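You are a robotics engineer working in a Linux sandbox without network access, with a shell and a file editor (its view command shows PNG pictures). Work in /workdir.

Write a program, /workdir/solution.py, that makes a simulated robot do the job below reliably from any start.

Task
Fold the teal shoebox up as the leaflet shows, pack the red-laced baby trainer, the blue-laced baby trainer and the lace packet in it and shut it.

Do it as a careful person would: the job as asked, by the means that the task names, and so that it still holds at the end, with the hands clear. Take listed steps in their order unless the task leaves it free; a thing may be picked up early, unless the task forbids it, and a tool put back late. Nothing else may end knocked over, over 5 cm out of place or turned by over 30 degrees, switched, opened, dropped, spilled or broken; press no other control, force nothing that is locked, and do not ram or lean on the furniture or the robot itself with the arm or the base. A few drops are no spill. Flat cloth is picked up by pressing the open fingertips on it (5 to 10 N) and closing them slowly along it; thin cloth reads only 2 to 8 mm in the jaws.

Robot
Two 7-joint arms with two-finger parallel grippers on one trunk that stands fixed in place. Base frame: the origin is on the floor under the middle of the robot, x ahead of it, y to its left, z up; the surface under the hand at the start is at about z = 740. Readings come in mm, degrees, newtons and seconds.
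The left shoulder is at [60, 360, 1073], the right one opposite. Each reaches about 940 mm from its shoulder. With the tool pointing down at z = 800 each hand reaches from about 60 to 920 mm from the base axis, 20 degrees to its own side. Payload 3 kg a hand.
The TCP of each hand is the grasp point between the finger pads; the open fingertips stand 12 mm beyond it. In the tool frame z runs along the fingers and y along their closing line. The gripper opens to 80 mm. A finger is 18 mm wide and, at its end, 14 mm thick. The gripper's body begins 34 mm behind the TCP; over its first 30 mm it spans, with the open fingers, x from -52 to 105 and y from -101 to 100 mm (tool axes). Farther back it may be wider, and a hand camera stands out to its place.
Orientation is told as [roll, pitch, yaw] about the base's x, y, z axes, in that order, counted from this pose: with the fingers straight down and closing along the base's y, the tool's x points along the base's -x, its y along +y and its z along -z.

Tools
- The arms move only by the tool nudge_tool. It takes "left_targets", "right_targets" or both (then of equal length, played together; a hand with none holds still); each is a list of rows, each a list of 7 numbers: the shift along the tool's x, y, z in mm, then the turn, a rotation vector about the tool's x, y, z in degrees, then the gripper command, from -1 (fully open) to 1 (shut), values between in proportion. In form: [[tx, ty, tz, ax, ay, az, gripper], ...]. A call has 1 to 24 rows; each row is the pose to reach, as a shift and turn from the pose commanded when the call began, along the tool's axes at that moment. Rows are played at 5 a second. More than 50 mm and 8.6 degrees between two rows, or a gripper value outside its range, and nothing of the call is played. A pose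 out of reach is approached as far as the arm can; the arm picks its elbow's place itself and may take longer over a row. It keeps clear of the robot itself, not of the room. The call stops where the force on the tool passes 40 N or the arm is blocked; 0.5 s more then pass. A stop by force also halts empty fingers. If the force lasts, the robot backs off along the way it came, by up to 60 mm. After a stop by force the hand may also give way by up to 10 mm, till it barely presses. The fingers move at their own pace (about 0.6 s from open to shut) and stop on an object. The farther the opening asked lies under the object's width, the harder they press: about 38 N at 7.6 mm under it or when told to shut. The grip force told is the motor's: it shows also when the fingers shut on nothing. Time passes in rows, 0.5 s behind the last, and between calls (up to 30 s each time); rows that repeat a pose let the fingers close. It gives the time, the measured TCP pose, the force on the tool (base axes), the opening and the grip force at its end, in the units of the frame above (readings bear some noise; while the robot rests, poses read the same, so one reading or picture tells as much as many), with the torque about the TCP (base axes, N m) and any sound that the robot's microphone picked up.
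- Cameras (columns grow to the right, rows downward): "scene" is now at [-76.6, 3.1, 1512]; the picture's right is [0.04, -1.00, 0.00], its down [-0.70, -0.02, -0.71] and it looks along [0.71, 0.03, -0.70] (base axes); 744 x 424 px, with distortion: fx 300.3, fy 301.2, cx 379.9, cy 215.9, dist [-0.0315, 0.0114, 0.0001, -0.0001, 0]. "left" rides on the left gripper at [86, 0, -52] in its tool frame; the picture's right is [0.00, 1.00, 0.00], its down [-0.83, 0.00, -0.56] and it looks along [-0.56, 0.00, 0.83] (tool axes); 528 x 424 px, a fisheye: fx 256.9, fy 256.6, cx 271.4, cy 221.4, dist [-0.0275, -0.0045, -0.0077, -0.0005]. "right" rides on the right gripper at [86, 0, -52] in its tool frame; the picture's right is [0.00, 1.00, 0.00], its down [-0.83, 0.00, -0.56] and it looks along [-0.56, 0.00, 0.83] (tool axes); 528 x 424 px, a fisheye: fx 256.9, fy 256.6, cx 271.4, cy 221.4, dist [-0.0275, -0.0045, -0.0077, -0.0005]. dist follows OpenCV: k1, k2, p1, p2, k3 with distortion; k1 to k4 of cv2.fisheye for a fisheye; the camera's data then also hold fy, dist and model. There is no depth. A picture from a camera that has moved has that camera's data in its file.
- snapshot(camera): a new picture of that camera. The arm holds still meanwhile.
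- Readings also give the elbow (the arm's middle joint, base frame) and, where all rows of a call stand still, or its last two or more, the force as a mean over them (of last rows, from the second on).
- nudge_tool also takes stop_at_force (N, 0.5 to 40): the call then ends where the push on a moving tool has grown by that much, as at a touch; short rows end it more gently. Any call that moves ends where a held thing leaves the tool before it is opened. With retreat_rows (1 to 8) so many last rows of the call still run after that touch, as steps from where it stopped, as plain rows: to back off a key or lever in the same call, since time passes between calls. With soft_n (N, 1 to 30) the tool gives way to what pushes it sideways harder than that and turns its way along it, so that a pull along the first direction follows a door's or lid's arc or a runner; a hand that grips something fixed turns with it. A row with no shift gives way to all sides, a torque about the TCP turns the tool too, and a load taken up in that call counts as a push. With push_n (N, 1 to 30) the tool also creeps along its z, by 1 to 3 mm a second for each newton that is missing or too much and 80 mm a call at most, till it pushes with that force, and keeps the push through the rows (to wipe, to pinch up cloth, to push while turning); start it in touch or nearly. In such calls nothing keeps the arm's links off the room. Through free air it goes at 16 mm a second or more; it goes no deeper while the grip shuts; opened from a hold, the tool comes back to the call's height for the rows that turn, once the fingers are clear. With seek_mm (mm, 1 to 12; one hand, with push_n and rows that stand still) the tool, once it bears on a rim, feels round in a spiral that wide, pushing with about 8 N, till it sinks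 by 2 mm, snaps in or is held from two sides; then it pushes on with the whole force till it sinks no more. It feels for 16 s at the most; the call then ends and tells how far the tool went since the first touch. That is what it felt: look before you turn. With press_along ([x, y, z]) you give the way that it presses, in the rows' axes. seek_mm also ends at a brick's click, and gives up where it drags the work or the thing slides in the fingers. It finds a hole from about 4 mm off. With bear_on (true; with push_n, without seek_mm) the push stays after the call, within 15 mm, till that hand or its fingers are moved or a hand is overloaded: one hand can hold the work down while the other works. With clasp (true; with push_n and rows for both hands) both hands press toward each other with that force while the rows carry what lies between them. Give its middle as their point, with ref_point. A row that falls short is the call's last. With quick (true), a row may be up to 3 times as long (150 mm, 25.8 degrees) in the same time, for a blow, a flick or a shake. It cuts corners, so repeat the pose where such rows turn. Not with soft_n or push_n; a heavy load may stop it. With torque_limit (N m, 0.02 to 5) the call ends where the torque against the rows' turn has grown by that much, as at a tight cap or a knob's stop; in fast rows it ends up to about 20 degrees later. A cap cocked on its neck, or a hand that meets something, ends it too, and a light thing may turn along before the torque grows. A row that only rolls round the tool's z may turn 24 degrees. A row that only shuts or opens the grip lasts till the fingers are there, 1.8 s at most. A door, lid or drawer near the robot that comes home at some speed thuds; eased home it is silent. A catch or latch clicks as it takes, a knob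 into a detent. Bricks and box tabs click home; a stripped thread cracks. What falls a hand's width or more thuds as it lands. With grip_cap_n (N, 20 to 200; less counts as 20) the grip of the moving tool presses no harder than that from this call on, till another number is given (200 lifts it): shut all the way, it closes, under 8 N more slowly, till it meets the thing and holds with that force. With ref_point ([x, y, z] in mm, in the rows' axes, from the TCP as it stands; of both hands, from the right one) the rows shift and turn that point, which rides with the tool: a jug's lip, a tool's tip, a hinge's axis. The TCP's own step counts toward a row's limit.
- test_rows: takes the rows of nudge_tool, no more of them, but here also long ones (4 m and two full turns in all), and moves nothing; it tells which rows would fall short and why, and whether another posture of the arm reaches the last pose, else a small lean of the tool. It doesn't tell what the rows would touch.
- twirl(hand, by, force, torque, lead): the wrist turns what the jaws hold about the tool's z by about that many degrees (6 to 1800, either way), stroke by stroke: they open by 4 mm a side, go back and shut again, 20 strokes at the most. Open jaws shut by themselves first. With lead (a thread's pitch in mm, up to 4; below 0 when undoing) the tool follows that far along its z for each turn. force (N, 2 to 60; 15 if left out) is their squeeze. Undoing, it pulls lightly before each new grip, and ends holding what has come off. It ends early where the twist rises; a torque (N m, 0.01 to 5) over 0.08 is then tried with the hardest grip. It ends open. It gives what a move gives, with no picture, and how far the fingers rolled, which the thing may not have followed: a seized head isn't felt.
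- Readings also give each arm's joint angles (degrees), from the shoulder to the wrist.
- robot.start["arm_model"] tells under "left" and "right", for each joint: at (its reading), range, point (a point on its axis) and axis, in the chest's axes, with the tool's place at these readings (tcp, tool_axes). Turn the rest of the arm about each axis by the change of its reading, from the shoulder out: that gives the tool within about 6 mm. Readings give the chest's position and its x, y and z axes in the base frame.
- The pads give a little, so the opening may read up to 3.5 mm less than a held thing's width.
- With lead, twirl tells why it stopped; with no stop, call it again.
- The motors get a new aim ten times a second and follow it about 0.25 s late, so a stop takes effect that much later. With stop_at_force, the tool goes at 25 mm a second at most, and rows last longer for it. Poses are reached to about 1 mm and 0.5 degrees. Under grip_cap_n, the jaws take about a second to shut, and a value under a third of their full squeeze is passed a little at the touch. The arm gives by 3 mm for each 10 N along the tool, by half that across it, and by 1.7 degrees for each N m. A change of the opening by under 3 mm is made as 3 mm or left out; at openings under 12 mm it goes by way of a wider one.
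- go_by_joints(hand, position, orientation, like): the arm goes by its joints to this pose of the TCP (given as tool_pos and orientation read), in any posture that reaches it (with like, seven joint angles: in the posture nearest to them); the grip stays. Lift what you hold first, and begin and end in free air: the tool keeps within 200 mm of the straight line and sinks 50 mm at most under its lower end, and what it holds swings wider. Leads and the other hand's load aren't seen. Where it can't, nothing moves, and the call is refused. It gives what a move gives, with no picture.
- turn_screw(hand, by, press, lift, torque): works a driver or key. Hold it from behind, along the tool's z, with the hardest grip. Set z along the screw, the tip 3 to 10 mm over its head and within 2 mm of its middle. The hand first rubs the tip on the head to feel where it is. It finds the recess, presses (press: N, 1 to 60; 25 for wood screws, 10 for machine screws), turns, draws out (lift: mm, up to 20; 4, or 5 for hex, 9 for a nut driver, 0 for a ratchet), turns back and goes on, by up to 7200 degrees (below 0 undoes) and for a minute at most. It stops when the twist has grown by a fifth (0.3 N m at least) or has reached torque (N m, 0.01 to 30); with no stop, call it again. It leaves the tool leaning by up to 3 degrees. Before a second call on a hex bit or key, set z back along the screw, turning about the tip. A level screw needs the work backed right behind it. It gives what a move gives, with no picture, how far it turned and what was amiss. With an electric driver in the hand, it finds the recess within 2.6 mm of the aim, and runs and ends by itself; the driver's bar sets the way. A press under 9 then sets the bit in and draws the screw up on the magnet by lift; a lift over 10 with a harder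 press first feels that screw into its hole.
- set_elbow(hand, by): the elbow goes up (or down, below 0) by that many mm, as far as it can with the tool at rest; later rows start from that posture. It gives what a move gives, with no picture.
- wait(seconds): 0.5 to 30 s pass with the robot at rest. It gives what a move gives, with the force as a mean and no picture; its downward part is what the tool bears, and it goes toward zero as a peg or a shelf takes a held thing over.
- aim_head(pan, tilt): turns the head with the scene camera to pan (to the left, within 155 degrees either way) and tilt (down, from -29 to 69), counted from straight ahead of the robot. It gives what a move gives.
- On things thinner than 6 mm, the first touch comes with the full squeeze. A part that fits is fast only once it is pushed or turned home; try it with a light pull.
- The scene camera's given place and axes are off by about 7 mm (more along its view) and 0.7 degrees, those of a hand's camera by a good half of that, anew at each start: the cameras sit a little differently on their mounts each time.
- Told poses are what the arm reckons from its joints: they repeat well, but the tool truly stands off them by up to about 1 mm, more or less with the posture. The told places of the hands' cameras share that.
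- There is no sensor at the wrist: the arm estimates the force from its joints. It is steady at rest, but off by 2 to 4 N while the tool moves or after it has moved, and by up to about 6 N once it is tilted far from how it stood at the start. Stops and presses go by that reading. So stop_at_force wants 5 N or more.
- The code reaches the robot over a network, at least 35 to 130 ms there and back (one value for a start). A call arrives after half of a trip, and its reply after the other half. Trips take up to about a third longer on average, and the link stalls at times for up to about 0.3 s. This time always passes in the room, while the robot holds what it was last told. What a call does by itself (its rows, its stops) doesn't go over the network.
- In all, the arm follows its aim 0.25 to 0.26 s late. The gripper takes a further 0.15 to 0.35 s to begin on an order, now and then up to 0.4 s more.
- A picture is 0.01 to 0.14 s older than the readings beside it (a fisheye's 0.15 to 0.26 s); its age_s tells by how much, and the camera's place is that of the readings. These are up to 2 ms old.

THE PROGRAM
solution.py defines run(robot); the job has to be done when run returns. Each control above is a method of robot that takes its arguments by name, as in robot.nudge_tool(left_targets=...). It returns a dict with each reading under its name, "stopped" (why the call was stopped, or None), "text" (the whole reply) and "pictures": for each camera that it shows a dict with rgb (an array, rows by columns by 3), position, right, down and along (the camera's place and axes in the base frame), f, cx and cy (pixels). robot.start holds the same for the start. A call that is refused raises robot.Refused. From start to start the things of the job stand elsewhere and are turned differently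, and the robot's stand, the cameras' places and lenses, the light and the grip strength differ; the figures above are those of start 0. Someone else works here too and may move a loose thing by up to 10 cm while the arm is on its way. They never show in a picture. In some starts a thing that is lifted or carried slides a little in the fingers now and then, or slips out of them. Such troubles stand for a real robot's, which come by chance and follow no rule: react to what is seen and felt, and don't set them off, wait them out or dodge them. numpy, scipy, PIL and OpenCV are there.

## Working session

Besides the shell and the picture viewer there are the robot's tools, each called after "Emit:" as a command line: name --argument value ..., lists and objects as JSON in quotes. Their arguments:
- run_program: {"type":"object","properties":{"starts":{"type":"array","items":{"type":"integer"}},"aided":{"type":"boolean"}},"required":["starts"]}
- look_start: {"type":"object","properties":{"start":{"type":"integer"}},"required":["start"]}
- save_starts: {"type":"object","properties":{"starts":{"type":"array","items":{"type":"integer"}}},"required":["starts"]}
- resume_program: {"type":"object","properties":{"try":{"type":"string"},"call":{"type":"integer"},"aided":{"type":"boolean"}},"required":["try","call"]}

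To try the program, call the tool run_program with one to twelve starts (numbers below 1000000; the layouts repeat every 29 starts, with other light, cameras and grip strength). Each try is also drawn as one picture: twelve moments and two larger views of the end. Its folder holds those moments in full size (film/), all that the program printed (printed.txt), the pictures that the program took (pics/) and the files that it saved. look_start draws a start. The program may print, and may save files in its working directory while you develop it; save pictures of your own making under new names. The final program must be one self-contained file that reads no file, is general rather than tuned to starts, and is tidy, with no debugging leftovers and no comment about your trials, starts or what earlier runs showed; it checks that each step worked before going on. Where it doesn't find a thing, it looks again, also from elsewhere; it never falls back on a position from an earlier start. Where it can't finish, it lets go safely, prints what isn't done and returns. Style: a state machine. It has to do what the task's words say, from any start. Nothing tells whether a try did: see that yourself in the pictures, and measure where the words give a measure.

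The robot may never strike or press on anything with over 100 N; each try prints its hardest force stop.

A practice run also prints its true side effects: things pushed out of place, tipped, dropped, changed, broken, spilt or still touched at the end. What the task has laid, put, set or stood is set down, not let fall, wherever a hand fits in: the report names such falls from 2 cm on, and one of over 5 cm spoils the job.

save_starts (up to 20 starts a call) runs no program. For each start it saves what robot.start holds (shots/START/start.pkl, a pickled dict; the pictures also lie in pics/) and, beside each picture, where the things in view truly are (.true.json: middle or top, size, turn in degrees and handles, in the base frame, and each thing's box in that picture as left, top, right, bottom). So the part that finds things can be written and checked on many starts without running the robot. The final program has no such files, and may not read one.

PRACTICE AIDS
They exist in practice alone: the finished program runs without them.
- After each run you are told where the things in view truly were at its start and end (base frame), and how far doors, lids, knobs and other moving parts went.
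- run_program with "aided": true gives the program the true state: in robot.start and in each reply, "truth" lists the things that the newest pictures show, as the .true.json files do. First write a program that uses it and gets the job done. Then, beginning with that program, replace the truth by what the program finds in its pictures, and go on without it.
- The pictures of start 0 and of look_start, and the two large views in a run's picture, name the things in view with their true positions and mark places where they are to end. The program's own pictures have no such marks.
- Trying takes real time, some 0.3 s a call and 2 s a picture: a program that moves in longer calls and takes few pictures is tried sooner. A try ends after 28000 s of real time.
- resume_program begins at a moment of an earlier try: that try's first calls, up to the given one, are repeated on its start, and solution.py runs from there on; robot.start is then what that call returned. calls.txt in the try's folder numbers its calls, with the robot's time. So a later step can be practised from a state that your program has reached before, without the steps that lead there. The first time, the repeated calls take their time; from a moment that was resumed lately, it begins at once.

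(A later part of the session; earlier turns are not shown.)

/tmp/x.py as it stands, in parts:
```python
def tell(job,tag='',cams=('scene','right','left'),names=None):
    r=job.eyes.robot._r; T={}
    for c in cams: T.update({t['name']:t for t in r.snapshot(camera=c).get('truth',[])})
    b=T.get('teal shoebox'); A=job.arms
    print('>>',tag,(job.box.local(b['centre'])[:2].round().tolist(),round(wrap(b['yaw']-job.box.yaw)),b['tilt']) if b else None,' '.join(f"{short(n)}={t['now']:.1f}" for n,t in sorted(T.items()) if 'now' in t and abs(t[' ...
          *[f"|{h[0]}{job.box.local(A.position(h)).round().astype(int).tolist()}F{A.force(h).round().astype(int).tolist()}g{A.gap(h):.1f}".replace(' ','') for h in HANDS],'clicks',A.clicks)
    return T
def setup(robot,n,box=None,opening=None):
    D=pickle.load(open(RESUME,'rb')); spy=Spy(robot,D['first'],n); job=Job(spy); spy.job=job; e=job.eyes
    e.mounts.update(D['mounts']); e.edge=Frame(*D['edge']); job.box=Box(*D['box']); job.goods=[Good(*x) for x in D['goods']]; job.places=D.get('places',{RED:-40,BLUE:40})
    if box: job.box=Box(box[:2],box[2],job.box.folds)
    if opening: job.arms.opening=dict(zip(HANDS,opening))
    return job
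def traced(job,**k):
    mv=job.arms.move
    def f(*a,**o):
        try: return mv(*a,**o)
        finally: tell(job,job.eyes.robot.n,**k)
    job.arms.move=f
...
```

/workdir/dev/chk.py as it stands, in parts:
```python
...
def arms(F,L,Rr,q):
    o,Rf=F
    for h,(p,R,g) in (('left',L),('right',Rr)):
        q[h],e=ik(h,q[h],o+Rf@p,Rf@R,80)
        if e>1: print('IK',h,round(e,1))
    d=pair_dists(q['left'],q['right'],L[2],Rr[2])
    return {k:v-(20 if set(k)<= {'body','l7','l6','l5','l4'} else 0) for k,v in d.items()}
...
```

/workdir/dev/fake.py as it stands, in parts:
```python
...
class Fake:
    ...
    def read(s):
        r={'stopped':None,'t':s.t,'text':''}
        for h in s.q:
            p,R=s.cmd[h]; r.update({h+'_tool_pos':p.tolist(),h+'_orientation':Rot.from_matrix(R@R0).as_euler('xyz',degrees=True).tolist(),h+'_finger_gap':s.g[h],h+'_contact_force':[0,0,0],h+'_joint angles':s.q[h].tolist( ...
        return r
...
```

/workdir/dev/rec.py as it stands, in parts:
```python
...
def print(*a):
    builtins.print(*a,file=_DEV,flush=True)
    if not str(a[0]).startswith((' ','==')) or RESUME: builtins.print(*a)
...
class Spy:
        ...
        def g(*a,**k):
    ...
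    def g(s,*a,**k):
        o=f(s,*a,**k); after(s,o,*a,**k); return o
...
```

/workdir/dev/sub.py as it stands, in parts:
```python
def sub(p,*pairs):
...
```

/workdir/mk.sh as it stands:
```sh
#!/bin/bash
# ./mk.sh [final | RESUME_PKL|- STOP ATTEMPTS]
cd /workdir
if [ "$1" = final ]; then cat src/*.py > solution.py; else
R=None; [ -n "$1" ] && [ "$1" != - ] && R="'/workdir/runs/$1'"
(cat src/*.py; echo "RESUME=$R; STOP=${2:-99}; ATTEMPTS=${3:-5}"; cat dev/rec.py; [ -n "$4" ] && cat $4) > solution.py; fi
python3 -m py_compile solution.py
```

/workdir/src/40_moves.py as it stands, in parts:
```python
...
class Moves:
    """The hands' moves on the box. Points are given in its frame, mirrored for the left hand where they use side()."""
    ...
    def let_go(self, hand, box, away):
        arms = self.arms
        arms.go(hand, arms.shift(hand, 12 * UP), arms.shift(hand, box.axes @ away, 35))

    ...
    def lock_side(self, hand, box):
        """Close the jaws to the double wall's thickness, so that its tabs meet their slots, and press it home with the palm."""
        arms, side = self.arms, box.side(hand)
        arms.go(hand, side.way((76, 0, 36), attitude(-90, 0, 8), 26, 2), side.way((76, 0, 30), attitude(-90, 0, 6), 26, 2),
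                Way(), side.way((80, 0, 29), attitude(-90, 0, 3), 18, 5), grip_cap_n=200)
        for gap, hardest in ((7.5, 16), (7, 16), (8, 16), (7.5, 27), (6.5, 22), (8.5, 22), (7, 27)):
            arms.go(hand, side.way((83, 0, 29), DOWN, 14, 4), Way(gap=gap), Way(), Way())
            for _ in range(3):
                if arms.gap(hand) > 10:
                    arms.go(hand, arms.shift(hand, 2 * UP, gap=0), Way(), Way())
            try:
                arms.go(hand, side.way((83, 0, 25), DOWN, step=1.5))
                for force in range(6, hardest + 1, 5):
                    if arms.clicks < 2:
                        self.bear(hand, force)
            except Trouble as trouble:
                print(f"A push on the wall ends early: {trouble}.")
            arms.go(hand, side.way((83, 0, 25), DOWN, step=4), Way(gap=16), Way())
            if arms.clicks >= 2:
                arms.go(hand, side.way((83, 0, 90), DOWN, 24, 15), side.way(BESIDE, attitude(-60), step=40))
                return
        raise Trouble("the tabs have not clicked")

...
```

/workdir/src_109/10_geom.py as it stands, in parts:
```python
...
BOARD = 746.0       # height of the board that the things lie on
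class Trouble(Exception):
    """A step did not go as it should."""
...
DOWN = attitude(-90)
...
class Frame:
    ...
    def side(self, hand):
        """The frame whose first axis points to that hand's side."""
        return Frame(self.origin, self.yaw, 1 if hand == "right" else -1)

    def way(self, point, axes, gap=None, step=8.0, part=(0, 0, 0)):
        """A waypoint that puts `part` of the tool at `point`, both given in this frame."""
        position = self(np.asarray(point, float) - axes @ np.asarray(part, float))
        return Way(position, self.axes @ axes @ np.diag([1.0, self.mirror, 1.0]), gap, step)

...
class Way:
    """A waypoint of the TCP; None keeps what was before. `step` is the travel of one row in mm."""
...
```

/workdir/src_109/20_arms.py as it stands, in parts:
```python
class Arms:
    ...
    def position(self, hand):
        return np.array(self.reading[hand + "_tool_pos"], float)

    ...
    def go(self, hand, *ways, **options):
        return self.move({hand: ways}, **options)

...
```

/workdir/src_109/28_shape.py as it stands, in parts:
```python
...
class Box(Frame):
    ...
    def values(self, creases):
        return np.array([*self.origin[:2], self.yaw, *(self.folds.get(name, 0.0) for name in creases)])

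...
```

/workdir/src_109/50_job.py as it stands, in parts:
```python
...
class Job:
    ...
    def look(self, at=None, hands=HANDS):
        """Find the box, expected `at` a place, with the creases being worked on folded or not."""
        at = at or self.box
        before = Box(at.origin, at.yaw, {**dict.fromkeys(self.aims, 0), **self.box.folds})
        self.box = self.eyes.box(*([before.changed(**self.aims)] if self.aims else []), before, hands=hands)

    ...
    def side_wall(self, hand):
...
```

Emit:
resume_program --try "109_start1064" --call 205 --aided true

```text
start 1064: the program ran to its end; ended at 494 s after 98 calls; force stops 0; side effects: none; picture: runs/113_start1064/film.png
truly, at the start (base frame, mm): teal shoebox middle [609.0, 64.0, 747.0], turned -75.0 degrees; red-laced baby trainer middle [784.0, 314.0, 766.0], turned -95.0 degrees; teal shoebox inside top [612.0, 65.0, 748.0], turned -75.0 degrees; blue-laced baby trainer middle [792.0, -215.0, 766.0], turned 92.0 degrees; lace packet middle [682.0, -303.0, 755.0], turned -3.0 degrees; teal shoebox left wall top middle [571.0, 204.0, 747.0], turned to -0.0 degrees (shut 90.0, open 0.0); teal shoebox left outer wall middle [579.0, 175.0, 747.0], turned to 0.0 degrees (shut 90.0, open 0.0); teal shoebox left inner wall middle [563.0, 234.0, 747.0], turned to -0.0 degrees (shut 90.0, open 0.0); teal shoebox left front ear middle [500.0, 147.0, 747.0], turned to -0.0 degrees (shut 90.0, open 0.0); teal shoebox left back ear middle [660.0, 190.0, 747.0], turned to 0.0 degrees (shut 90.0, open 0.0); teal shoebox front wall middle [527.0, 42.0, 747.0], turned to 0.0 degrees (shut 90.0, open 0.0); teal shoebox right inner wall middle [655.0, -105.0, 747.0], turned to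 -0.0 degrees (shut 90.0, open 0.0); teal shoebox back wall middle [690.0, 86.0, 747.0], turned to -0.0 degrees (shut 90.0, open 0.0); teal shoebox right wall top middle [647.0, -76.0, 747.0], turned to -0.0 degrees (shut 90.0, open 0.0); teal shoebox left lid wing middle [746.0, 204.0, 747.0], turned to 0.0 degrees (shut 90.0, open 0.0); packing kit board middle [671.0, 33.0, 743.0], turned -90.0 degrees
truly, at the end (base frame, mm): teal shoebox middle [543.0, 109.0, 747.0], turned -90.0 degrees; red-laced baby trainer middle [785.0, 314.0, 766.0], turned -95.0 degrees; teal shoebox inside top [547.0, 109.0, 748.0], turned -90.0 degrees; blue-laced baby trainer middle [793.0, -215.0, 766.0], turned 92.0 degrees; lace packet middle [683.0, -303.0, 755.0], turned -3.0 degrees; teal shoebox right lid wing middle [635.0, 10.0, 855.0], turned to 0.0 degrees (shut 90.0, open 0.0); teal shoebox tuck flap middle [655.0, 109.0, 930.0], turned to 8.7 degrees (shut 90.0, open 0.0); teal shoebox left front ear middle [497.0, 192.0, 782.0], turned to 90.0 degrees (shut 90.0, open 0.0); teal shoebox left inner wall middle [543.0, 285.0, 748.0], turned to 0.1 degrees (shut 90.0, open 0.0); teal shoebox left wall top middle [543.0, 254.0, 748.0], turned to 0.1 degrees (shut 90.0, open 0.0); teal shoebox left lid wing middle [636.0, 208.0, 855.0], turned to 0.0 degrees (shut 90.0, open 0.0); teal shoebox left outer wall middle [543.0, 223.0, 747.0], turned to 0.8 degrees (shut 90.0, open 0.0); teal shoebox lid middle [635.0, 109.0, 853.0], turned to 3.3 degrees (shut 90.0, open 0.0); teal shoebox left back ear middle [586.0, 196.0, 781.0], turned to 81.7 degrees (shut 90.0, open 0.0); teal shoebox right back ear middle [585.0, 22.0, 781.0], turned to 81.4 degrees (shut 90.0, open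 0.0); teal shoebox right front ear middle [497.0, 26.0, 782.0], turned to 90.1 degrees (shut 90.0, open 0.0)
truly, parts that move: teal shoebox left wall top turns from 90 (shut) to 0 (open) degrees: -0 at the start, -0.1 to 0.1 on the way, 0.1 at the end; teal shoebox left outer wall turns from 90 (shut) to 0 (open) degrees: 0 at the start, 0 to 10.4 on the way, 0.8 at the end; teal shoebox left inner wall turns from 90 (shut) to 0 (open) degrees: -0 at the start, -0 to 0.1 on the way, 0.1 at the end; teal shoebox left front ear turns from 90 (shut) to 0 (open) degrees: -0 at the start, -0 to 90.6 on the way, 90 at the end; teal shoebox left back ear turns from 90 (shut) to 0 (open) degrees: 0 at the start, 0 to 83 on the way, 81.7 at the end; teal shoebox front wall turns from 90 (shut) to 0 (open) degrees: 0 at the start, 0 to 90.6 on the way, 89.8 at the end; teal shoebox right inner wall turns from 90 (shut) to 0 (open) degrees: -0 at the start, -0 to 0.3 on the way, 0.3 at the end; teal shoebox back wall turns from 90 (shut) to 0 (open) degrees: -0 at the start, -0 to 69.6 on the way, 69.6 at the end
[-54,-57,44]F[1,0,0]g1.9 |r[140,-3,266]F[0,2,0]g80.0 clicks 0
37.2 [-0.26, 0.21, -0.12]
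>> rolled ([-1.0, -1.0], 0, 10) front=90.0 Lfe=90.2 Lout=10.0 |l[-62,-56,49]F[1,0,1]g1.9 |r[140,-3,266]F[0,2,0]g80.0 clicks 0
>> rolled ([-1.0, 0.0], 0, 10) front=89.9 Lfe=90.2 Lout=10.0 |l[-62,-55,48]F[1,0,0]g1.9 |r[140,-3,266]F[-1,1,-1]g80.0 clicks 0
>> left ([-1.0, -1.0], 0, 0) Lfe=90.2 |l[-200,-89,190]F[2,1,-2]g56.2 |r[140,-3,265]F[-1,1,0]g80.0 clicks 0
>> ('pinched', 55, 40, 29) ([-1.0, 0.0], 0, 0) front=90.1 Lfe=90.6 |l[-54,-55,40]F[1,1,-1]g1.9 |r[141,-2,266]F[0,1,0]g80.0 clicks 0
37.2 [-0.27, 0.11, -0.04]
>> rolled ([-3.0, 0.0], 0, 10) front=89.9 Lfe=90.4 Lout=10.4 |l[-63,-56,45]F[2,0,1]g1.9 |r[141,-2,266]F[0,1,0]g80.0 clicks 0
>> rolled ([-2.0, 0.0], 0, 10) front=90.2 Lfe=90.4 Lout=10.4 |l[-62,-56,45]F[2,0,0]g1.9 |r[141,-2,266]F[0,1,1]g80.0 clicks 0
>> left ([-2.0, -4.0], 0, 0) Lfe=90.3 |l[-200,-89,190]F[2,2,-3]g56.2 |r[141,-2,266]F[0,1,1]g80.0 clicks 0
>> ('pinched', 52, 41, 29) ([-1.0, -1.0], 0, 0) front=89.9 Lfe=90.1 |l[-52,-56,42]F[2,1,-1]g1.9 |r[143,2,266]F[0,1,1]g80.0 clicks 0
37.2 [-0.23, 0.02, -0.11]
>> rolled ([-2.0, 0.0], 0, 10) front=90.0 Lfe=90.1 Lout=10.2 |l[-59,-55,47]F[1,0,1]g1.9 |r[143,2,266]F[1,1,1]g80.0 clicks 0
>> rolled ([-2.0, 1.0], 0, 10) front=89.7 Lfe=90.1 Lout=9.9 |l[-59,-55,47]F[1,-1,1]g1.9 |r[143,2,266]F[0,1,1]g80.0 clicks 0
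>> left ([-1.0, -4.0], 0, 0) Lfe=90.1 |l[-199,-89,190]F[2,1,-3]g55.9 |r[143,2,266]F[-2,0,1]g80.0 clicks 0
>> ('pinched', 55, 45, 29) ([-1.0, -3.0], 0, 0) front=90.6 Lfe=90.1 |l[-56,-58,47]F[-1,2,4]g1.9 |r[144,6,266]F[-1,1,1]g80.0 clicks 0
37.5 [-0.06, 0.01, -0.01]
>> rolled ([-2.0, -2.0], 0, 10) front=90.3 Lfe=90.1 Lout=10.0 |l[-64,-57,52]F[0,0,4]g1.9 |r[144,6,266]F[-1,1,1]g80.0 clicks 0
>> rolled ([-2.0, -1.0], 0, 10) front=90.3 Lfe=90.1 Lout=9.8 |l[-63,-57,52]F[0,-1,5]g1.9 |r[144,6,266]F[-2,2,1]g80.0 clicks 0
>> left ([-1.0, -3.0], 0, 0) Lfe=90.1 |l[-200,-90,191]F[2,1,-2]g56.0 |r[144,6,266]F[-2,1,1]g80.0 clicks 0
>> ('pinched', 55, 43, 29) ([-1.0, -1.0], 0, 0) front=90.1 Lfe=90.0 |l[-56,-56,44]F[0,0,0]g1.9 |r[145,9,266]F[-1,0,0]g80.0 clicks 0
36.7 [0.0, -0.14, 0.01]
>> rolled ([-2.0, 0.0], 0, 10) front=89.9 Lfe=90.0 Lout=9.9 |l[-64,-55,48]F[1,0,0]g1.9 |r[145,9,266]F[-1,0,0]g80.0 clicks 0
>> rolled ([-2.0, 0.0], 0, 9) front=89.8 Lfe=90.0 Lout=9.4 |l[-63,-55,48]F[0,0,1]g1.9 |r[145,9,266]F[-1,1,0]g80.0 clicks 0
>> left ([-1.0, -2.0], 0, 0) Lfe=90.0 |l[-201,-90,189]F[0,1,-2]g55.7 |r[145,9,266]F[-1,1,0]g80.0 clicks 0
```

```bash
cd /workdir; cut -c1-130 $(ls -d runs/11*_start1064 | tail -1)/dev.txt | head -16
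```

```text
>> ('pinched', 55, 43, 29) ([-1.0, -1.0], 0, 0) front=90.0 Lfe=90.5 |l[-55,-56,42]F[1,1,-2]g1.9 |r[138,-10,266]F[-2,2,1]g80.0 clic
37.1 [-0.26, -0.04, 0.04]
>> rolled ([-2.0, -0.0], 0, 10) front=90.1 Lfe=90.4 Lout=9.7 |l[-63,-56,47]F[2,0,-3]g1.9 |r[138,-10,266]F[-1,2,1]g80.0 clicks 0
>> rolled ([-2.0, -0.0], 0, 10) front=90.2 Lfe=90.3 Lout=9.9 |l[-62,-56,47]F[2,0,-1]g1.9 |r[138,-10,266]F[-1,2,1]g80.0 clicks 0
>> left ([0.0, -3.0], 0, 0) Lfe=90.3 |l[-200,-90,190]F[2,0,-2]g55.7 |r[138,-10,265]F[-1,2,-1]g80.0 clicks 0
>> ('pinched', 55, 43, 29) ([-1.0, -1.0], 0, 0) front=90.4 Lfe=90.3 |l[-56,-56,44]F[2,0,1]g1.9 |r[138,-8,266]F[-1,2,0]g80.0 clicks
36.8 [-0.11, 0.06, -0.11]
>> rolled ([-3.0, 0.0], 0, 10) front=90.1 Lfe=90.3 Lout=10.0 |l[-63,-56,49]F[2,1,0]g1.9 |r[138,-8,266]F[-1,2,0]g80.0 clicks 0
>> rolled ([-2.0, -1.0], 0, 10) front=90.3 Lfe=90.3 Lout=9.8 |l[-63,-56,49]F[2,0,0]g1.9 |r[138,-8,266]F[-1,3,0]g80.0 clicks 0
>> left ([-2.0, -5.0], 0, 0) Lfe=90.3 |l[-201,-89,190]F[1,1,-1]g56.0 |r[138,-8,266]F[0,1,-1]g80.0 clicks 0
>> ('pinched', 55, 43, 26) ([-0.0, -1.0], 0, 0) front=90.0 Lfe=90.2 |l[-54,-57,44]F[1,0,0]g1.9 |r[140,-3,266]F[0,2,0]g80.0 clicks 
37.2 [-0.26, 0.21, -0.12]
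>> rolled ([-1.0, -1.0], 0, 10) front=90.0 Lfe=90.2 Lout=10.0 |l[-62,-56,49]F[1,0,1]g1.9 |r[140,-3,266]F[0,2,0]g80.0 clicks 0
>> rolled ([-1.0, 0.0], 0, 10) front=89.9 Lfe=90.2 Lout=10.0 |l[-62,-55,48]F[1,0,0]g1.9 |r[140,-3,266]F[-1,1,-1]g80.0 clicks 0
>> left ([-1.0, -1.0], 0, 0) Lfe=90.2 |l[-200,-89,190]F[2,1,-2]g56.2 |r[140,-3,265]F[-1,1,0]g80.0 clicks 0
>> ('pinched', 55, 40, 29) ([-1.0, 0.0], 0, 0) front=90.1 Lfe=90.6 |l[-54,-55,40]F[1,1,-1]g1.9 |r[141,-2,266]F[0,1,0]g80.0 clicks 
```

```bash
cd /workdir; python3 - <<'E'
import glob,re,collections
c=collections.defaultdict(list)
for f in glob.glob('runs/*/log.txt'):
    for l in open(f):
        for m in re.finditer(r'([lr])\[(-?\d+),(-?\d+),(-?\d+)\]F\[(-?\d+),(-?\d+),(-?\d+)\]g([\d.]+)',l):
            u,v,w=map(int,m.group(2,3,4)); g=float(m.group(8))
            if 79<=abs(u)<=87 and abs(v)<5 and 5<g<11 and w<32: c[f.split('/')[1]].append(w)
print(collections.Counter(min(v) for v in c.values())); print({k:min(v) for k,v in c.items() if min(v)<22})
E
python3 - <<'E'
exec(open('/workdir/dev/sub.py').read())
sub('src/40_moves.py',("""            arms.go(hand, side.way((83, 0, 25), DOWN, step=4), Way(gap=16), Way())
            if arms.clicks >= 2:
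""","""            sunk = arms.position(hand)[2] < BOARD + 19
            arms.go(hand, side.way((83, 0, 25), DOWN, step=4), Way(gap=16), Way())
            if sunk:
                raise Trouble("there is no wall under the palm")
            if arms.clicks >= 2:
"""))
E
cat > /tmp/e.py <<'E'
def run(robot):
    job=setup(robot,205); A=job.arms
    traced(job,cams=('scene',),names=('back','front','Rout','Rtop','Rin','Rbe'))
    for k in range(3):
        try:
            if k: job.let_go(); job.look()
            job.side_wall('right'); print('DONE'); break
        except (Trouble) as t: print('T',t)
E
cat dev/trace.py /tmp/e.py > /tmp/x.py; ./mk.sh 109_start1064/state_205.pkl 99 1 /tmp/x.py
```

```text
Counter({25: 34, 24: 3, 26: 2, 27: 1, 15: 1})
{'111_start1064': 15}
```

Emit:
resume_program --try "109_start1064" --call 205 --aided true

```text
start 1064: the program ran to its end; ended at 418 s after 57 calls; force stops 0; side effects: none; picture: runs/114_start1064/film.png
truly, at the start (base frame, mm): teal shoebox middle [609.0, 64.0, 747.0], turned -75.0 degrees; red-laced baby trainer middle [784.0, 314.0, 766.0], turned -95.0 degrees; teal shoebox inside top [612.0, 65.0, 748.0], turned -75.0 degrees; blue-laced baby trainer middle [792.0, -215.0, 766.0], turned 92.0 degrees; lace packet middle [682.0, -303.0, 755.0], turned -3.0 degrees; teal shoebox left wall top middle [571.0, 204.0, 747.0], turned to -0.0 degrees (shut 90.0, open 0.0); teal shoebox left outer wall middle [579.0, 175.0, 747.0], turned to 0.0 degrees (shut 90.0, open 0.0); teal shoebox left inner wall middle [563.0, 234.0, 747.0], turned to -0.0 degrees (shut 90.0, open 0.0); teal shoebox left front ear middle [500.0, 147.0, 747.0], turned to -0.0 degrees (shut 90.0, open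 0.0); teal shoebox left back ear middle [660.0, 190.0, 747.0], turned to 0.0 degrees (shut 90.0, open 0.0); teal shoebox front wall middle [527.0, 42.0, 747.0], turned to 0.0 degrees (shut 90.0, open 0.0); teal shoebox right inner wall middle [655.0, -105.0, 747.0], turned to -0.0 degrees (shut 90.0, open 0.0); teal shoebox back wall middle [690.0, 86.0, 747.0], turned to -0.0 degrees (shut 90.0, open 0.0); teal shoebox right wall top middle [647.0, -76.0, 747.0], turned to -0.0 degrees (shut 90.0, open 0.0); teal shoebox left lid wing middle [746.0, 204.0, 747.0], turned to 0.0 degrees (shut 90.0, open 0.0); packing kit board middle [671.0, 33.0, 743.0], turned -90.0 degrees
truly, at the end (base frame, mm): teal shoebox middle [561.0, 102.0, 747.0], turned -90.0 degrees; red-laced baby trainer middle [785.0, 314.0, 766.0], turned -95.0 degrees; teal shoebox inside top [565.0, 102.0, 748.0], turned -90.0 degrees; blue-laced baby trainer middle [793.0, -215.0, 766.0], turned 92.0 degrees; lace packet middle [683.0, -303.0, 755.0], turned -3.0 degrees; teal shoebox tuck flap middle [611.0, 102.0, 938.0], turned to 8.7 degrees (shut 90.0, open 0.0); teal shoebox left lid wing middle [619.0, 201.0, 861.0], turned to 0.0 degrees (shut 90.0, open 0.0); teal shoebox right lid wing middle [617.0, 3.0, 861.0], turned to 1.5 degrees (shut 90.0, open 0.0); teal shoebox lid middle [618.0, 102.0, 859.0], turned to 4.8 degrees (shut 90.0, open 0.0); teal shoebox right wall top middle [561.0, 18.0, 804.0], turned to 87.8 degrees (shut 90.0, open 0.0); teal shoebox right outer wall middle [561.0, 16.0, 776.0], turned to 89.5 degrees (shut 90.0, open 0.0); teal shoebox right inner wall middle [561.0, 21.0, 776.0], turned to 91.5 degrees (shut 90.0, open 0.0); teal shoebox left back ear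 middle [595.0, 188.0, 775.0], turned to 82.8 degrees (shut 90.0, open 0.0); teal shoebox right back ear middle [593.0, 18.0, 775.0], turned to 89.5 degrees (shut 90.0, open 0.0); teal shoebox left front ear middle [531.0, 186.0, 774.0], turned to 90.4 degrees (shut 90.0, open 0.0); teal shoebox left wall top middle [562.0, 247.0, 748.0], turned to 0.3 degrees (shut 90.0, open 0.0)
truly, parts that move: teal shoebox left wall top turns from 90 (shut) to 0 (open) degrees: -0 at the start, -0.1 to 0.3 on the way, 0.3 at the end; teal shoebox left outer wall turns from 90 (shut) to 0 (open) degrees: 0 at the start, 0 to 9.6 on the way, 0.7 at the end; teal shoebox left inner wall turns from 90 (shut) to 0 (open) degrees: -0 at the start, -0 to 0.1 on the way, 0.1 at the end; teal shoebox left front ear turns from 90 (shut) to 0 (open) degrees: -0 at the start, -0 to 90.6 on the way, 90.4 at the end; teal shoebox left back ear turns from 90 (shut) to 0 (open) degrees: 0 at the start, 0 to 83 on the way, 82.8 at the end; teal shoebox front wall turns from 90 (shut) to 0 (open) degrees: 0 at the start, 0 to 90.4 on the way, 90 at the end; teal shoebox right inner wall turns from 90 (shut) to 0 (open) degrees: -0 at the start, -0 to 99.3 on the way, 91.5 at the end; teal shoebox back wall turns from 90 (shut) to 0 (open) degrees: -0 at the start, -0 to 91.8 on the way, 87.1 at the end
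k=84.7 front=89.9 |l[-63,-56,47]F[2,2,-2]g1.9 |r[244,0,163]F[1,2,1]g80.0 clicks 0
>> 218 ([-2.0, -1.0], 0, 10) back=84.3 front=90.0 Rbe=82.6 |l[-63,-56,48]F[2,1,-1]g1.9 |r[164,-1,56]F[-1,2,1]g80.0 clicks 0
>> 219 ([-0.0, -1.0], 0, 0) front=89.8 Rbe=82.6 Rin=6.1 Rout=13.8 Rtop=6.8 |l[-55,-57,42]F[1,2,-1]g1.9 |r[159,-1,59]F[-1,0,0]g80.0 clicks 0
>> 220 ([-2.0, -1.0], 0, 0) front=89.7 Rbe=90.9 Rin=11.2 Rout=90.5 Rtop=54.0 |l[-56,-56,43]F[0,4,-2]g1.9 |r[27,0,110]F[0,-3,0]g80.0 clicks 0
>> 221 ([-1.0, -1.0], -1, 0) back=82.2 front=89.8 Rbe=83.1 Rout=45.0 Rtop=24.7 |l[-55,-57,43]F[0,2,-2]g1.9 |r[213,-1,71]F[0,2,0]g48.1 clicks 0
>> 222 ([-1.0, -1.0], 0, 0) back=81.1 front=89.7 Rbe=92.0 Rin=11.1 Rout=90.5 Rtop=56.0 |l[-55,-57,43]F[0,3,-2]g1.9 |r[79,-1,75]F[-1,0,2]g48.1 clicks 0
>> 223 ([-0.0, -1.0], -1, 0) back=83.5 front=89.8 Rbe=90.8 Rin=53.8 Rout=89.2 Rtop=86.1 |l[-55,-57,43]F[1,0,-2]g1.9 |r[74,-1,40]F[0,2,1]g32.1 clicks 0
>> 224 ([-0.0, -1.0], -1, 0) back=84.3 front=89.8 Rbe=89.6 Rin=75.0 Rout=89.2 Rtop=91.8 |l[-55,-57,43]F[1,-1,-2]g1.9 |r[80,-1,28]F[-1,2,0]g18.2 clicks 0
>> 225 ([-1.0, -1.0], -1, 0) back=84.3 front=89.8 Rbe=89.5 Rin=99.3 Rout=89.6 Rtop=80.8 |l[-55,-57,43]F[1,1,-2]g1.9 |r[83,-1,29]F[0,0,0]g6.8 clicks 0
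>> 226 ([-1.0, -1.0], 0, 0) back=84.3 front=89.8 Rbe=89.5 Rin=94.2 Rout=89.6 Rtop=85.8 |l[-55,-57,43]F[1,2,-3]g1.9 |r[83,-1,26]F[-2,0,4]g6.8 clicks 0
   TEXT 227 heard: click, click
>> 227 ([-1.0, -1.0], 0, 0) back=85.0 front=89.8 Rbe=89.5 Rin=91.5 Rout=89.6 Rtop=88.4 |l[-55,-57,43]F[1,2,-3]g1.9 |r[83,-1,26]F[-3,-1,7]g7.0 clicks 2
>> 228 ([-1.0, -1.0], 0, 0) back=87.1 front=89.8 Rbe=89.5 Rin=91.5 Rout=89.6 Rtop=88.4 |l[-55,-57,43]F[1,2,-3]g1.9 |r[83,0,26]F[-1,0,8]g7.0 clicks 2
>> 229 ([-0.0, -1.0], -1, 0) back=87.1 front=89.9 Rbe=89.5 Rin=91.5 Rout=89.6 Rtop=88.7 |l[-55,-57,43]F[0,2,-3]g1.9 |r[83,-1,25]F[-1,0,3]g16.0 clicks 2
>> 230 ([-0.0, -1.0], -1, 0) back=87.1 front=90.0 Rin=91.5 |l[-55,-57,43]F[0,2,-2]g1.9 |r[239,-41,200]F[0,2,0]g23.9 clicks 2
>> 231 ([-1.0, -4.0], 0, 0) Rin=91.5 Rout=89.5 Rtop=87.8 |l[-199,-89,189]F[1,1,-3]g55.9 |r[240,-40,200]F[0,2,1]g23.9 clicks 2
>> 233 ([-1.0, -4.0], 0, 0) Rbe=89.5 Rin=91.5 Rout=89.5 Rtop=87.8 |l[-140,-1,264]F[2,2,-3]g80.0 |r[240,-40,200]F[-1,2,1]g23.9 clicks 2
>> 235 ([-1.0, -4.0], 0, 0) Rbe=89.5 Rin=91.5 Rout=89.5 Rtop=87.8 |l[-140,0,264]F[2,2,-3]g80.0 |r[140,0,265]F[-1,1,-1]g79.6 clicks 2
  box 237 [562. 102.] -90.7 ('err', [1.0, -0.5], -0.7) m0.041 back=88 lid=4/5 tuck=9/9 Lfe=99/90 Lbe=91/83
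DONE
```

```bash
cd /workdir; f=$(ls -d runs/11*_start1064 | tail -1)/dev.txt; grep -n -E "^T|DONE|box|TEXT|\|l\[-6[1-4]," $f | cut -c1-170
```

```text
9:>> 217 ([-2.0, -0.0], 0, 10) back=84.7 front=89.9 |l[-63,-56,47]F[2,2,-2]g1.9 |r[244,0,163]F[1,2,1]g80.0 clicks 0
10:>> 218 ([-2.0, -1.0], 0, 10) back=84.3 front=90.0 Rbe=82.6 |l[-63,-56,48]F[2,1,-1]g1.9 |r[164,-1,56]F[-1,2,1]g80.0 clicks 0
19:   TEXT 227 heard: click, click
27:  box 237 [562. 102.] -90.7 ('err', [1.0, -0.5], -0.7) m0.041 back=88 lid=4/5 tuck=9/9 Lfe=99/90 Lbe=91/83
28:DONE
```

```bash
cd /workdir; cat > /tmp/e.py <<'E'
def run(robot):
    job=setup(robot,205); A=job.arms
    h=Moves.holding; K=[0]
    Moves.holding=staticmethod(lambda *a,**k: h(*a,**{**k,**({'roll':1} if 'roll' in k and K[0]==0 else {})}))
    for k in range(3):
        K[0]=k
        try:
            if k: job.let_go(); job.look()
            job.side_wall('right'); print('DONE'); break
        except (Trouble) as t: print('T',job.eyes.robot.n,t); tell(job,'after',cams=('scene',))
E
cat dev/trace.py /tmp/e.py > /tmp/x.py; ./mk.sh 109_start1064/state_205.pkl 99 1 /tmp/x.py
```

```text
(no output)
```

Emit:
resume_program --try "109_start1064" --call 205 --aided true

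```text
start 1064: the program ran to its end; ended at 504 s after 85 calls; force stops 0; side effects: none; picture: runs/115_start1064/film.png
truly, at the start (base frame, mm): teal shoebox middle [609.0, 64.0, 747.0], turned -75.0 degrees; red-laced baby trainer middle [784.0, 314.0, 766.0], turned -95.0 degrees; teal shoebox inside top [612.0, 65.0, 748.0], turned -75.0 degrees; blue-laced baby trainer middle [792.0, -215.0, 766.0], turned 92.0 degrees; lace packet middle [682.0, -303.0, 755.0], turned -3.0 degrees; teal shoebox left wall top middle [571.0, 204.0, 747.0], turned to -0.0 degrees (shut 90.0, open 0.0); teal shoebox left outer wall middle [579.0, 175.0, 747.0], turned to 0.0 degrees (shut 90.0, open 0.0); teal shoebox left inner wall middle [563.0, 234.0, 747.0], turned to -0.0 degrees (shut 90.0, open 0.0); teal shoebox left front ear middle [500.0, 147.0, 747.0], turned to -0.0 degrees (shut 90.0, open 0.0); teal shoebox left back ear middle [660.0, 190.0, 747.0], turned to 0.0 degrees (shut 90.0, open 0.0); teal shoebox front wall middle [527.0, 42.0, 747.0], turned to 0.0 degrees (shut 90.0, open 0.0); teal shoebox right inner wall middle [655.0, -105.0, 747.0], turned to -0.0 degrees (shut 90.0, open 0.0); teal shoebox back wall middle [690.0, 86.0, 747.0], turned to -0.0 degrees (shut 90.0, open 0.0); teal shoebox right wall top middle [647.0, -76.0, 747.0], turned to -0.0 degrees (shut 90.0, open 0.0); teal shoebox left lid wing middle [746.0, 204.0, 747.0], turned to 0.0 degrees (shut 90.0, open 0.0); packing kit board middle [671.0, 33.0, 743.0], turned -90.0 degrees
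truly, at the end (base frame, mm): teal shoebox middle [565.0, 101.0, 747.0], turned -92.0 degrees; red-laced baby trainer middle [785.0, 314.0, 766.0], turned -95.0 degrees; teal shoebox inside top [569.0, 101.0, 748.0], turned -92.0 degrees; blue-laced baby trainer middle [793.0, -215.0, 766.0], turned 92.0 degrees; lace packet middle [683.0, -303.0, 755.0], turned -3.0 degrees; teal shoebox right lid wing middle [619.0, 0.0, 861.0], turned to 1.5 degrees (shut 90.0, open 0.0); teal shoebox tuck flap middle [616.0, 99.0, 939.0], turned to 8.7 degrees (shut 90.0, open 0.0); teal shoebox left lid wing middle [625.0, 198.0, 861.0], turned to 0.0 degrees (shut 90.0, open 0.0); teal shoebox lid middle [622.0, 99.0, 859.0], turned to 4.8 degrees (shut 90.0, open 0.0); teal shoebox right wall top middle [563.0, 17.0, 804.0], turned to 88.6 degrees (shut 90.0, open 0.0); teal shoebox right outer wall middle [563.0, 15.0, 776.0], turned to 89.5 degrees (shut 90.0, open 0.0); teal shoebox right inner wall middle [563.0, 19.0, 776.0], turned to 91.8 degrees (shut 90.0, open 0.0); teal shoebox right back ear middle [596.0, 16.0, 775.0], turned to 89.5 degrees (shut 90.0, open 0.0); teal shoebox left back ear middle [601.0, 186.0, 775.0], turned to 82.6 degrees (shut 90.0, open 0.0); teal shoebox left front ear middle [536.0, 185.0, 774.0], turned to 90.3 degrees (shut 90.0, open 0.0); teal shoebox left wall top middle [569.0, 246.0, 748.0], turned to 0.1 degrees (shut 90.0, open 0.0)
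truly, parts that move: teal shoebox left wall top turns from 90 (shut) to 0 (open) degrees: -0 at the start, -0.1 to 0.1 on the way, 0.1 at the end; teal shoebox left outer wall turns from 90 (shut) to 0 (open) degrees: 0 at the start, 0 to 10.2 on the way, 0.8 at the end; teal shoebox left inner wall turns from 90 (shut) to 0 (open) degrees: -0 at the start, -0 to 0.1 on the way, 0.1 at the end; teal shoebox left front ear turns from 90 (shut) to 0 (open) degrees: -0 at the start, -0 to 90.6 on the way, 90.3 at the end; teal shoebox left back ear turns from 90 (shut) to 0 (open) degrees: 0 at the start, 0 to 83 on the way, 82.6 at the end; teal shoebox front wall turns from 90 (shut) to 0 (open) degrees: 0 at the start, 0 to 90.4 on the way, 89.7 at the end; teal shoebox right inner wall turns from 90 (shut) to 0 (open) degrees: -0 at the start, -0 to 105.6 on the way, 91.8 at the end; teal shoebox back wall turns from 90 (shut) to 0 (open) degrees: -0 at the start, -0 to 91.8 on the way, 87.1 at the end
T 237 there is no wall under the palm
>> after ([-0.0, -1.0], -1, 0) back=82.0 front=89.8 Lbe=82.8 Lfe=90.5 Rbe=83.1 Rfe=90.6 |l[-55,-56,43]F[0,0,-2]g1.9 |r[84,-2,24]F[0,2,0]g16.1 clicks 0
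  box 247 [567. 101.] -91.4 ('err', [0.8, -0.4], -0.4) m0.027 front=64 back=82 Rfe=96/91 Rbe=88/83 Rout=3/0 Rtop=-6/0 Rin=-0 lid=5/5 tuck=10/9 Lfe=97/90 Lbe=93/83
   TEXT 267 stopped in row 4 (right hand): the held thing left the tool; the commanded pose is now the measured one
   TEXT 278 heard: click, click
  box 289 [566. 100.] -91.8 ('err', [1.2, -0.9], 0.2) m0.036 back=88 lid=4/5 tuck=9/9 Lfe=99/90 Lbe=95/83
DONE
```

```bash
cd /workdir; ls runs | tail -4; ./mk.sh final; rm -rf src_116; cp -r src src_116; diff -r src_109 src; md5sum solution.py; grep -n "pickle\|RESUME\|open(" solution.py | head
```

```text
112_start1064
113_start1064
114_start1064
115_start1064
diff -r src_109/40_moves.py src/40_moves.py
249a250
>             sunk = arms.position(hand)[2] < BOARD + 19
250a252,253
>             if sunk:
>                 raise Trouble("there is no wall under the palm")
e4a8267a7a7658ba5a7304a0175a3076  solution.py
```

Emit:
run_program --starts '[1065,1066,1067,1068,1069,1070,1071,1072,1073,1074,1075,1076]'

```text
start 1065: the program ran to its end; ended at 771 s after 443 calls; force stops 1, the hardest at 40 N; side effects: none; picture: runs/116_start1065/film.png
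truly, at the start (base frame, mm): teal shoebox middle [540.0, 15.0, 747.0], turned -89.0 degrees; red-laced baby trainer middle [708.0, 317.0, 766.0], turned 130.0 degrees; teal shoebox inside top [544.0, 15.0, 748.0], turned -89.0 degrees; blue-laced baby trainer middle [692.0, -239.0, 766.0], turned 45.0 degrees; lace packet middle [468.0, -281.0, 755.0], turned 42.0 degrees; teal shoebox left back ear middle [622.0, 123.0, 747.0], turned to 0.0 degrees (shut 90.0, open 0.0); teal shoebox left inner wall middle [539.0, 190.0, 747.0], turned to -0.0 degrees (shut 90.0, open 0.0); teal shoebox left wall top middle [539.0, 160.0, 747.0], turned to -0.0 degrees (shut 90.0, open 0.0); teal shoebox left outer wall middle [539.0, 129.0, 747.0], turned to 0.0 degrees (shut 90.0, open 0.0); teal shoebox left lid wing middle [709.0, 115.0, 747.0], turned to 0.0 degrees (shut 90.0, open 0.0); teal shoebox left front ear middle [456.0, 122.0, 747.0], turned to -0.0 degrees (shut 90.0, open 0.0); teal shoebox back wall middle [625.0, 15.0, 747.0], turned to -0.0 degrees (shut 90.0, open 0.0); packing kit board middle [615.0, 15.0, 743.0], turned -89.0 degrees; teal shoebox lid middle [708.0, 16.0, 747.0], turned to 0.0 degrees (shut 90.0, open 0.0); teal shoebox right inner wall middle [542.0, -161.0, 747.0], turned to -0.0 degrees (shut 90.0, open 0.0); teal shoebox front wall middle [456.0, 14.0, 747.0], turned to 0.0 degrees (shut 90.0, open 0.0)
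truly, at the end (base frame, mm): teal shoebox right wall top middle [522.0, -85.0, 804.0], turned to 88.0 degrees (shut 90.0, open 0.0); teal shoebox left wall top middle [502.0, 81.0, 804.0], turned to 87.9 degrees (shut 90.0, open 0.0); teal shoebox right lid wing middle [521.0, -78.0, 781.0], turned to 91.6 degrees (shut 90.0, open 0.0); teal shoebox right outer wall middle [523.0, -87.0, 776.0], turned to 89.5 degrees (shut 90.0, open 0.0); teal shoebox left lid wing middle [502.0, 72.0, 781.0], turned to 98.9 degrees (shut 90.0, open 0.0); teal shoebox right inner wall middle [522.0, -82.0, 776.0], turned to 91.3 degrees (shut 90.0, open 0.0); teal shoebox left outer wall middle [502.0, 84.0, 776.0], turned to 89.6 degrees (shut 90.0, open 0.0); teal shoebox left inner wall middle [502.0, 79.0, 776.0], turned to 92.2 degrees (shut 90.0, open 0.0); teal shoebox lid middle [512.0, -2.0, 802.0], turned to 91.3 degrees (shut 90.0, open 0.0); teal shoebox front wall middle [456.0, -9.0, 775.0], turned to 89.4 degrees (shut 90.0, open 0.0); packing kit board middle [616.0, 16.0, 743.0], turned -89.0 degrees
truly, parts that move: teal shoebox left back ear turns from 90 (shut) to 0 (open) degrees: 0 at the start, -35.5 to 164.5 on the way, 89.5 at the end; teal shoebox left inner wall turns from 90 (shut) to 0 (open) degrees: -0 at the start, -0 to 101.2 on the way, 92.2 at the end; teal shoebox left wall top turns from 90 (shut) to 0 (open) degrees: -0 at the start, -0.1 to 103.6 on the way, 87.9 at the end; teal shoebox left outer wall turns from 90 (shut) to 0 (open) degrees: 0 at the start, -2 to 90.5 on the way, 89.6 at the end; teal shoebox left lid wing turns from 90 (shut) to 0 (open) degrees: 0 at the start, 0 to 172 on the way, 98.9 at the end; teal shoebox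 left front ear turns from 90 (shut) to 0 (open) degrees: -0 at the start, -0 to 172 on the way, 89.5 at the end; teal shoebox back wall turns from 90 (shut) to 0 (open) degrees: -0 at the start, -0.1 to 156.1 on the way, 89.2 at the end; teal shoebox lid turns from 90 (shut) to 0 (open) degrees: 0 at the start, -1.8 to 91.5 on the way, 91.3 at the end
A push on the wall ends early: the arm was stopped: stopped in row 1 (right hand): the force on the tool passed its limit at 40 N (the readings are from after the stop); the commanded pose is now the measured one.
The box is folded, packed and shut.

start 1066: the program ran to its end; ended at 766 s after 434 calls; force stops 0; side effects: none; picture: runs/116_start1066/film.png
truly, at the start (base frame, mm): teal shoebox middle [500.0, 7.0, 747.0], turned -90.0 degrees; red-laced baby trainer middle [677.0, 228.0, 766.0], turned -133.0 degrees; teal shoebox inside top [504.0, 7.0, 748.0], turned -90.0 degrees; blue-laced baby trainer middle [695.0, -265.0, 766.0], turned 123.0 degrees; lace packet middle [460.0, -289.0, 755.0], turned 123.0 degrees; teal shoebox left inner wall middle [500.0, 183.0, 747.0], turned to -0.0 degrees (shut 90.0, open 0.0); teal shoebox left wall top middle [500.0, 153.0, 747.0], turned to -0.0 degrees (shut 90.0, open 0.0); teal shoebox left outer wall middle [500.0, 122.0, 747.0], turned to 0.0 degrees (shut 90.0, open 0.0); teal shoebox left back ear middle [583.0, 116.0, 747.0], turned to 0.0 degrees (shut 90.0, open 0.0); teal shoebox right inner wall middle [501.0, -168.0, 747.0], turned to -0.0 degrees (shut 90.0, open 0.0); teal shoebox left front ear middle [417.0, 115.0, 747.0], turned to -0.0 degrees (shut 90.0, open 0.0); teal shoebox left lid wing middle [670.0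, 107.0, 747.0], turned to 0.0 degrees (shut 90.0, open 0.0); teal shoebox right wall top middle [501.0, -138.0, 747.0], turned to -0.0 degrees (shut 90.0, open 0.0); teal shoebox right back ear middle [583.0, -100.0, 747.0], turned to 0.0 degrees (shut 90.0, open 0.0); teal shoebox right outer wall middle [501.0, -107.0, 747.0], turned to 0.0 degrees (shut 90.0, open 0.0); teal shoebox back wall middle [585.0, 8.0, 747.0], turned to -0.0 degrees (shut 90.0, open 0.0)
truly, at the end (base frame, mm): teal shoebox left wall top middle [493.0, 78.0, 804.0], turned to 91.5 degrees (shut 90.0, open 0.0); teal shoebox right wall top middle [508.0, -89.0, 804.0], turned to 87.4 degrees (shut 90.0, open 0.0); teal shoebox left lid wing middle [493.0, 67.0, 781.0], turned to 103.1 degrees (shut 90.0, open 0.0); teal shoebox right lid wing middle [507.0, -81.0, 781.0], turned to 93.1 degrees (shut 90.0, open 0.0); teal shoebox left outer wall middle [493.0, 80.0, 776.0], turned to 89.6 degrees (shut 90.0, open 0.0); teal shoebox left inner wall middle [493.0, 76.0, 776.0], turned to 89.0 degrees (shut 90.0, open 0.0); teal shoebox right outer wall middle [509.0, -91.0, 776.0], turned to 89.5 degrees (shut 90.0, open 0.0); teal shoebox right inner wall middle [508.0, -86.0, 776.0], turned to 91.8 degrees (shut 90.0, open 0.0); teal shoebox lid middle [501.0, -5.0, 802.0], turned to 91.3 degrees (shut 90.0, open 0.0); teal shoebox back wall middle [556.0, 0.0, 776.0], turned to 90.8 degrees (shut 90.0, open 0.0); teal shoebox front wall middle [445.0, -11.0, 775.0], turned to 89.6 degrees (shut 90.0, open 0.0); packing kit board middle [607.0, -12.0, 743.0], turned -90.0 degrees
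truly, parts that move: teal shoebox left inner wall turns from 90 (shut) to 0 (open) degrees: -0 at the start, -0 to 105.5 on the way, 89 at the end; teal shoebox left wall top turns from 90 (shut) to 0 (open) degrees: -0 at the start, -0.1 to 102.4 on the way, 91.5 at the end; teal shoebox left outer wall turns from 90 (shut) to 0 (open) degrees: 0 at the start, -4.5 to 90.4 on the way, 89.6 at the end; teal shoebox left back ear turns from 90 (shut) to 0 (open) degrees: 0 at the start, -29.3 to 162 on the way, 89.5 at the end; teal shoebox right inner wall turns from 90 (shut) to 0 (open) degrees: -0 at the start, -0 to 106.1 on the way, 91.8 at the end; teal shoebox left front ear turns from 90 (shut) to 0 (open) degrees: -0 at the start, -0 to 172 on the way, 89.5 at the end; teal shoebox left lid wing turns from 90 (shut) to 0 (open) degrees: 0 at the start, -0.1 to 172 on the way, 103.1 at the end; teal shoebox right wall top turns from 90 (shut) to 0 (open) degrees: -0 at the start, -0.1 to 88.2 on the way, 87.4 at the end
The box is folded, packed and shut.

start 1067: the program ran to its end; ended at 791 s after 458 calls; force stops 1, the hardest at 40 N; side effects: none; picture: runs/116_start1067/film.png
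truly, at the start (base frame, mm): teal shoebox middle [594.0, 19.0, 747.0], turned -141.0 degrees; red-laced baby trainer middle [675.0, 251.0, 766.0], turned 38.0 degrees; teal shoebox inside top [597.0, 15.0, 748.0], turned -141.0 degrees; blue-laced baby trainer middle [747.0, -302.0, 766.0], turned -141.0 degrees; lace packet middle [530.0, -344.0, 755.0], turned 21.0 degrees; teal shoebox front wall middle [541.0, 84.0, 747.0], turned to 0.0 degrees (shut 90.0, open 0.0); teal shoebox left front ear middle [625.0, 151.0, 747.0], turned to -0.0 degrees (shut 90.0, open 0.0); teal shoebox right front ear middle [458.0, 14.0, 747.0], turned to -0.0 degrees (shut 90.0, open 0.0); teal shoebox left outer wall middle [683.0, 91.0, 747.0], turned to 0.0 degrees (shut 90.0, open 0.0); packing kit board middle [619.0, -9.0, 743.0], turned -90.0 degrees; teal shoebox right lid wing middle [626.0, -175.0, 747.0], turned to 0.0 degrees (shut 90.0, open 0.0); teal shoebox right outer wall middle [506.0, -54.0, 747.0], turned to 0.0 degrees (shut 90.0, open 0.0); teal shoebox left wall top middle [707.0, 111.0, 747.0], turned to -0.0 degrees (shut 90.0, open 0.0); teal shoebox right back ear middle [564.0, -114.0, 747.0], turned to 0.0 degrees (shut 90.0, open 0.0); teal shoebox right wall top middle [482.0, -74.0, 747.0], turned to -0.0 degrees (shut 90.0, open 0.0); teal shoebox left inner wall middle [730.0, 130.0, 747.0], turned to -0.0 degrees (shut 90.0, open 0.0)
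truly, at the end (base frame, mm): teal shoebox right wall top middle [524.0, -89.0, 804.0], turned to 88.8 degrees (shut 90.0, open 0.0); teal shoebox left wall top middle [508.0, 77.0, 804.0], turned to 87.9 degrees (shut 90.0, open 0.0); teal shoebox right lid wing middle [523.0, -83.0, 781.0], turned to 91.4 degrees (shut 90.0, open 0.0); teal shoebox right outer wall middle [524.0, -92.0, 776.0], turned to 89.6 degrees (shut 90.0, open 0.0); teal shoebox right inner wall middle [524.0, -87.0, 776.0], turned to 91.3 degrees (shut 90.0, open 0.0); teal shoebox left lid wing middle [508.0, 67.0, 781.0], turned to 100.5 degrees (shut 90.0, open 0.0); teal shoebox left outer wall middle [508.0, 80.0, 776.0], turned to 89.5 degrees (shut 90.0, open 0.0); teal shoebox left inner wall middle [508.0, 75.0, 776.0], turned to 91.4 degrees (shut 90.0, open 0.0); teal shoebox lid middle [516.0, -6.0, 802.0], turned to 91.4 degrees (shut 90.0, open 0.0); teal shoebox front wall middle [460.0, -11.0, 775.0], turned to 89.4 degrees (shut 90.0, open 0.0); teal shoebox back wall middle [571.0, -1.0, 776.0], turned to 90.8 degrees (shut 90.0, open 0.0); packing kit board middle [620.0, -8.0, 743.0], turned -90.0 degrees
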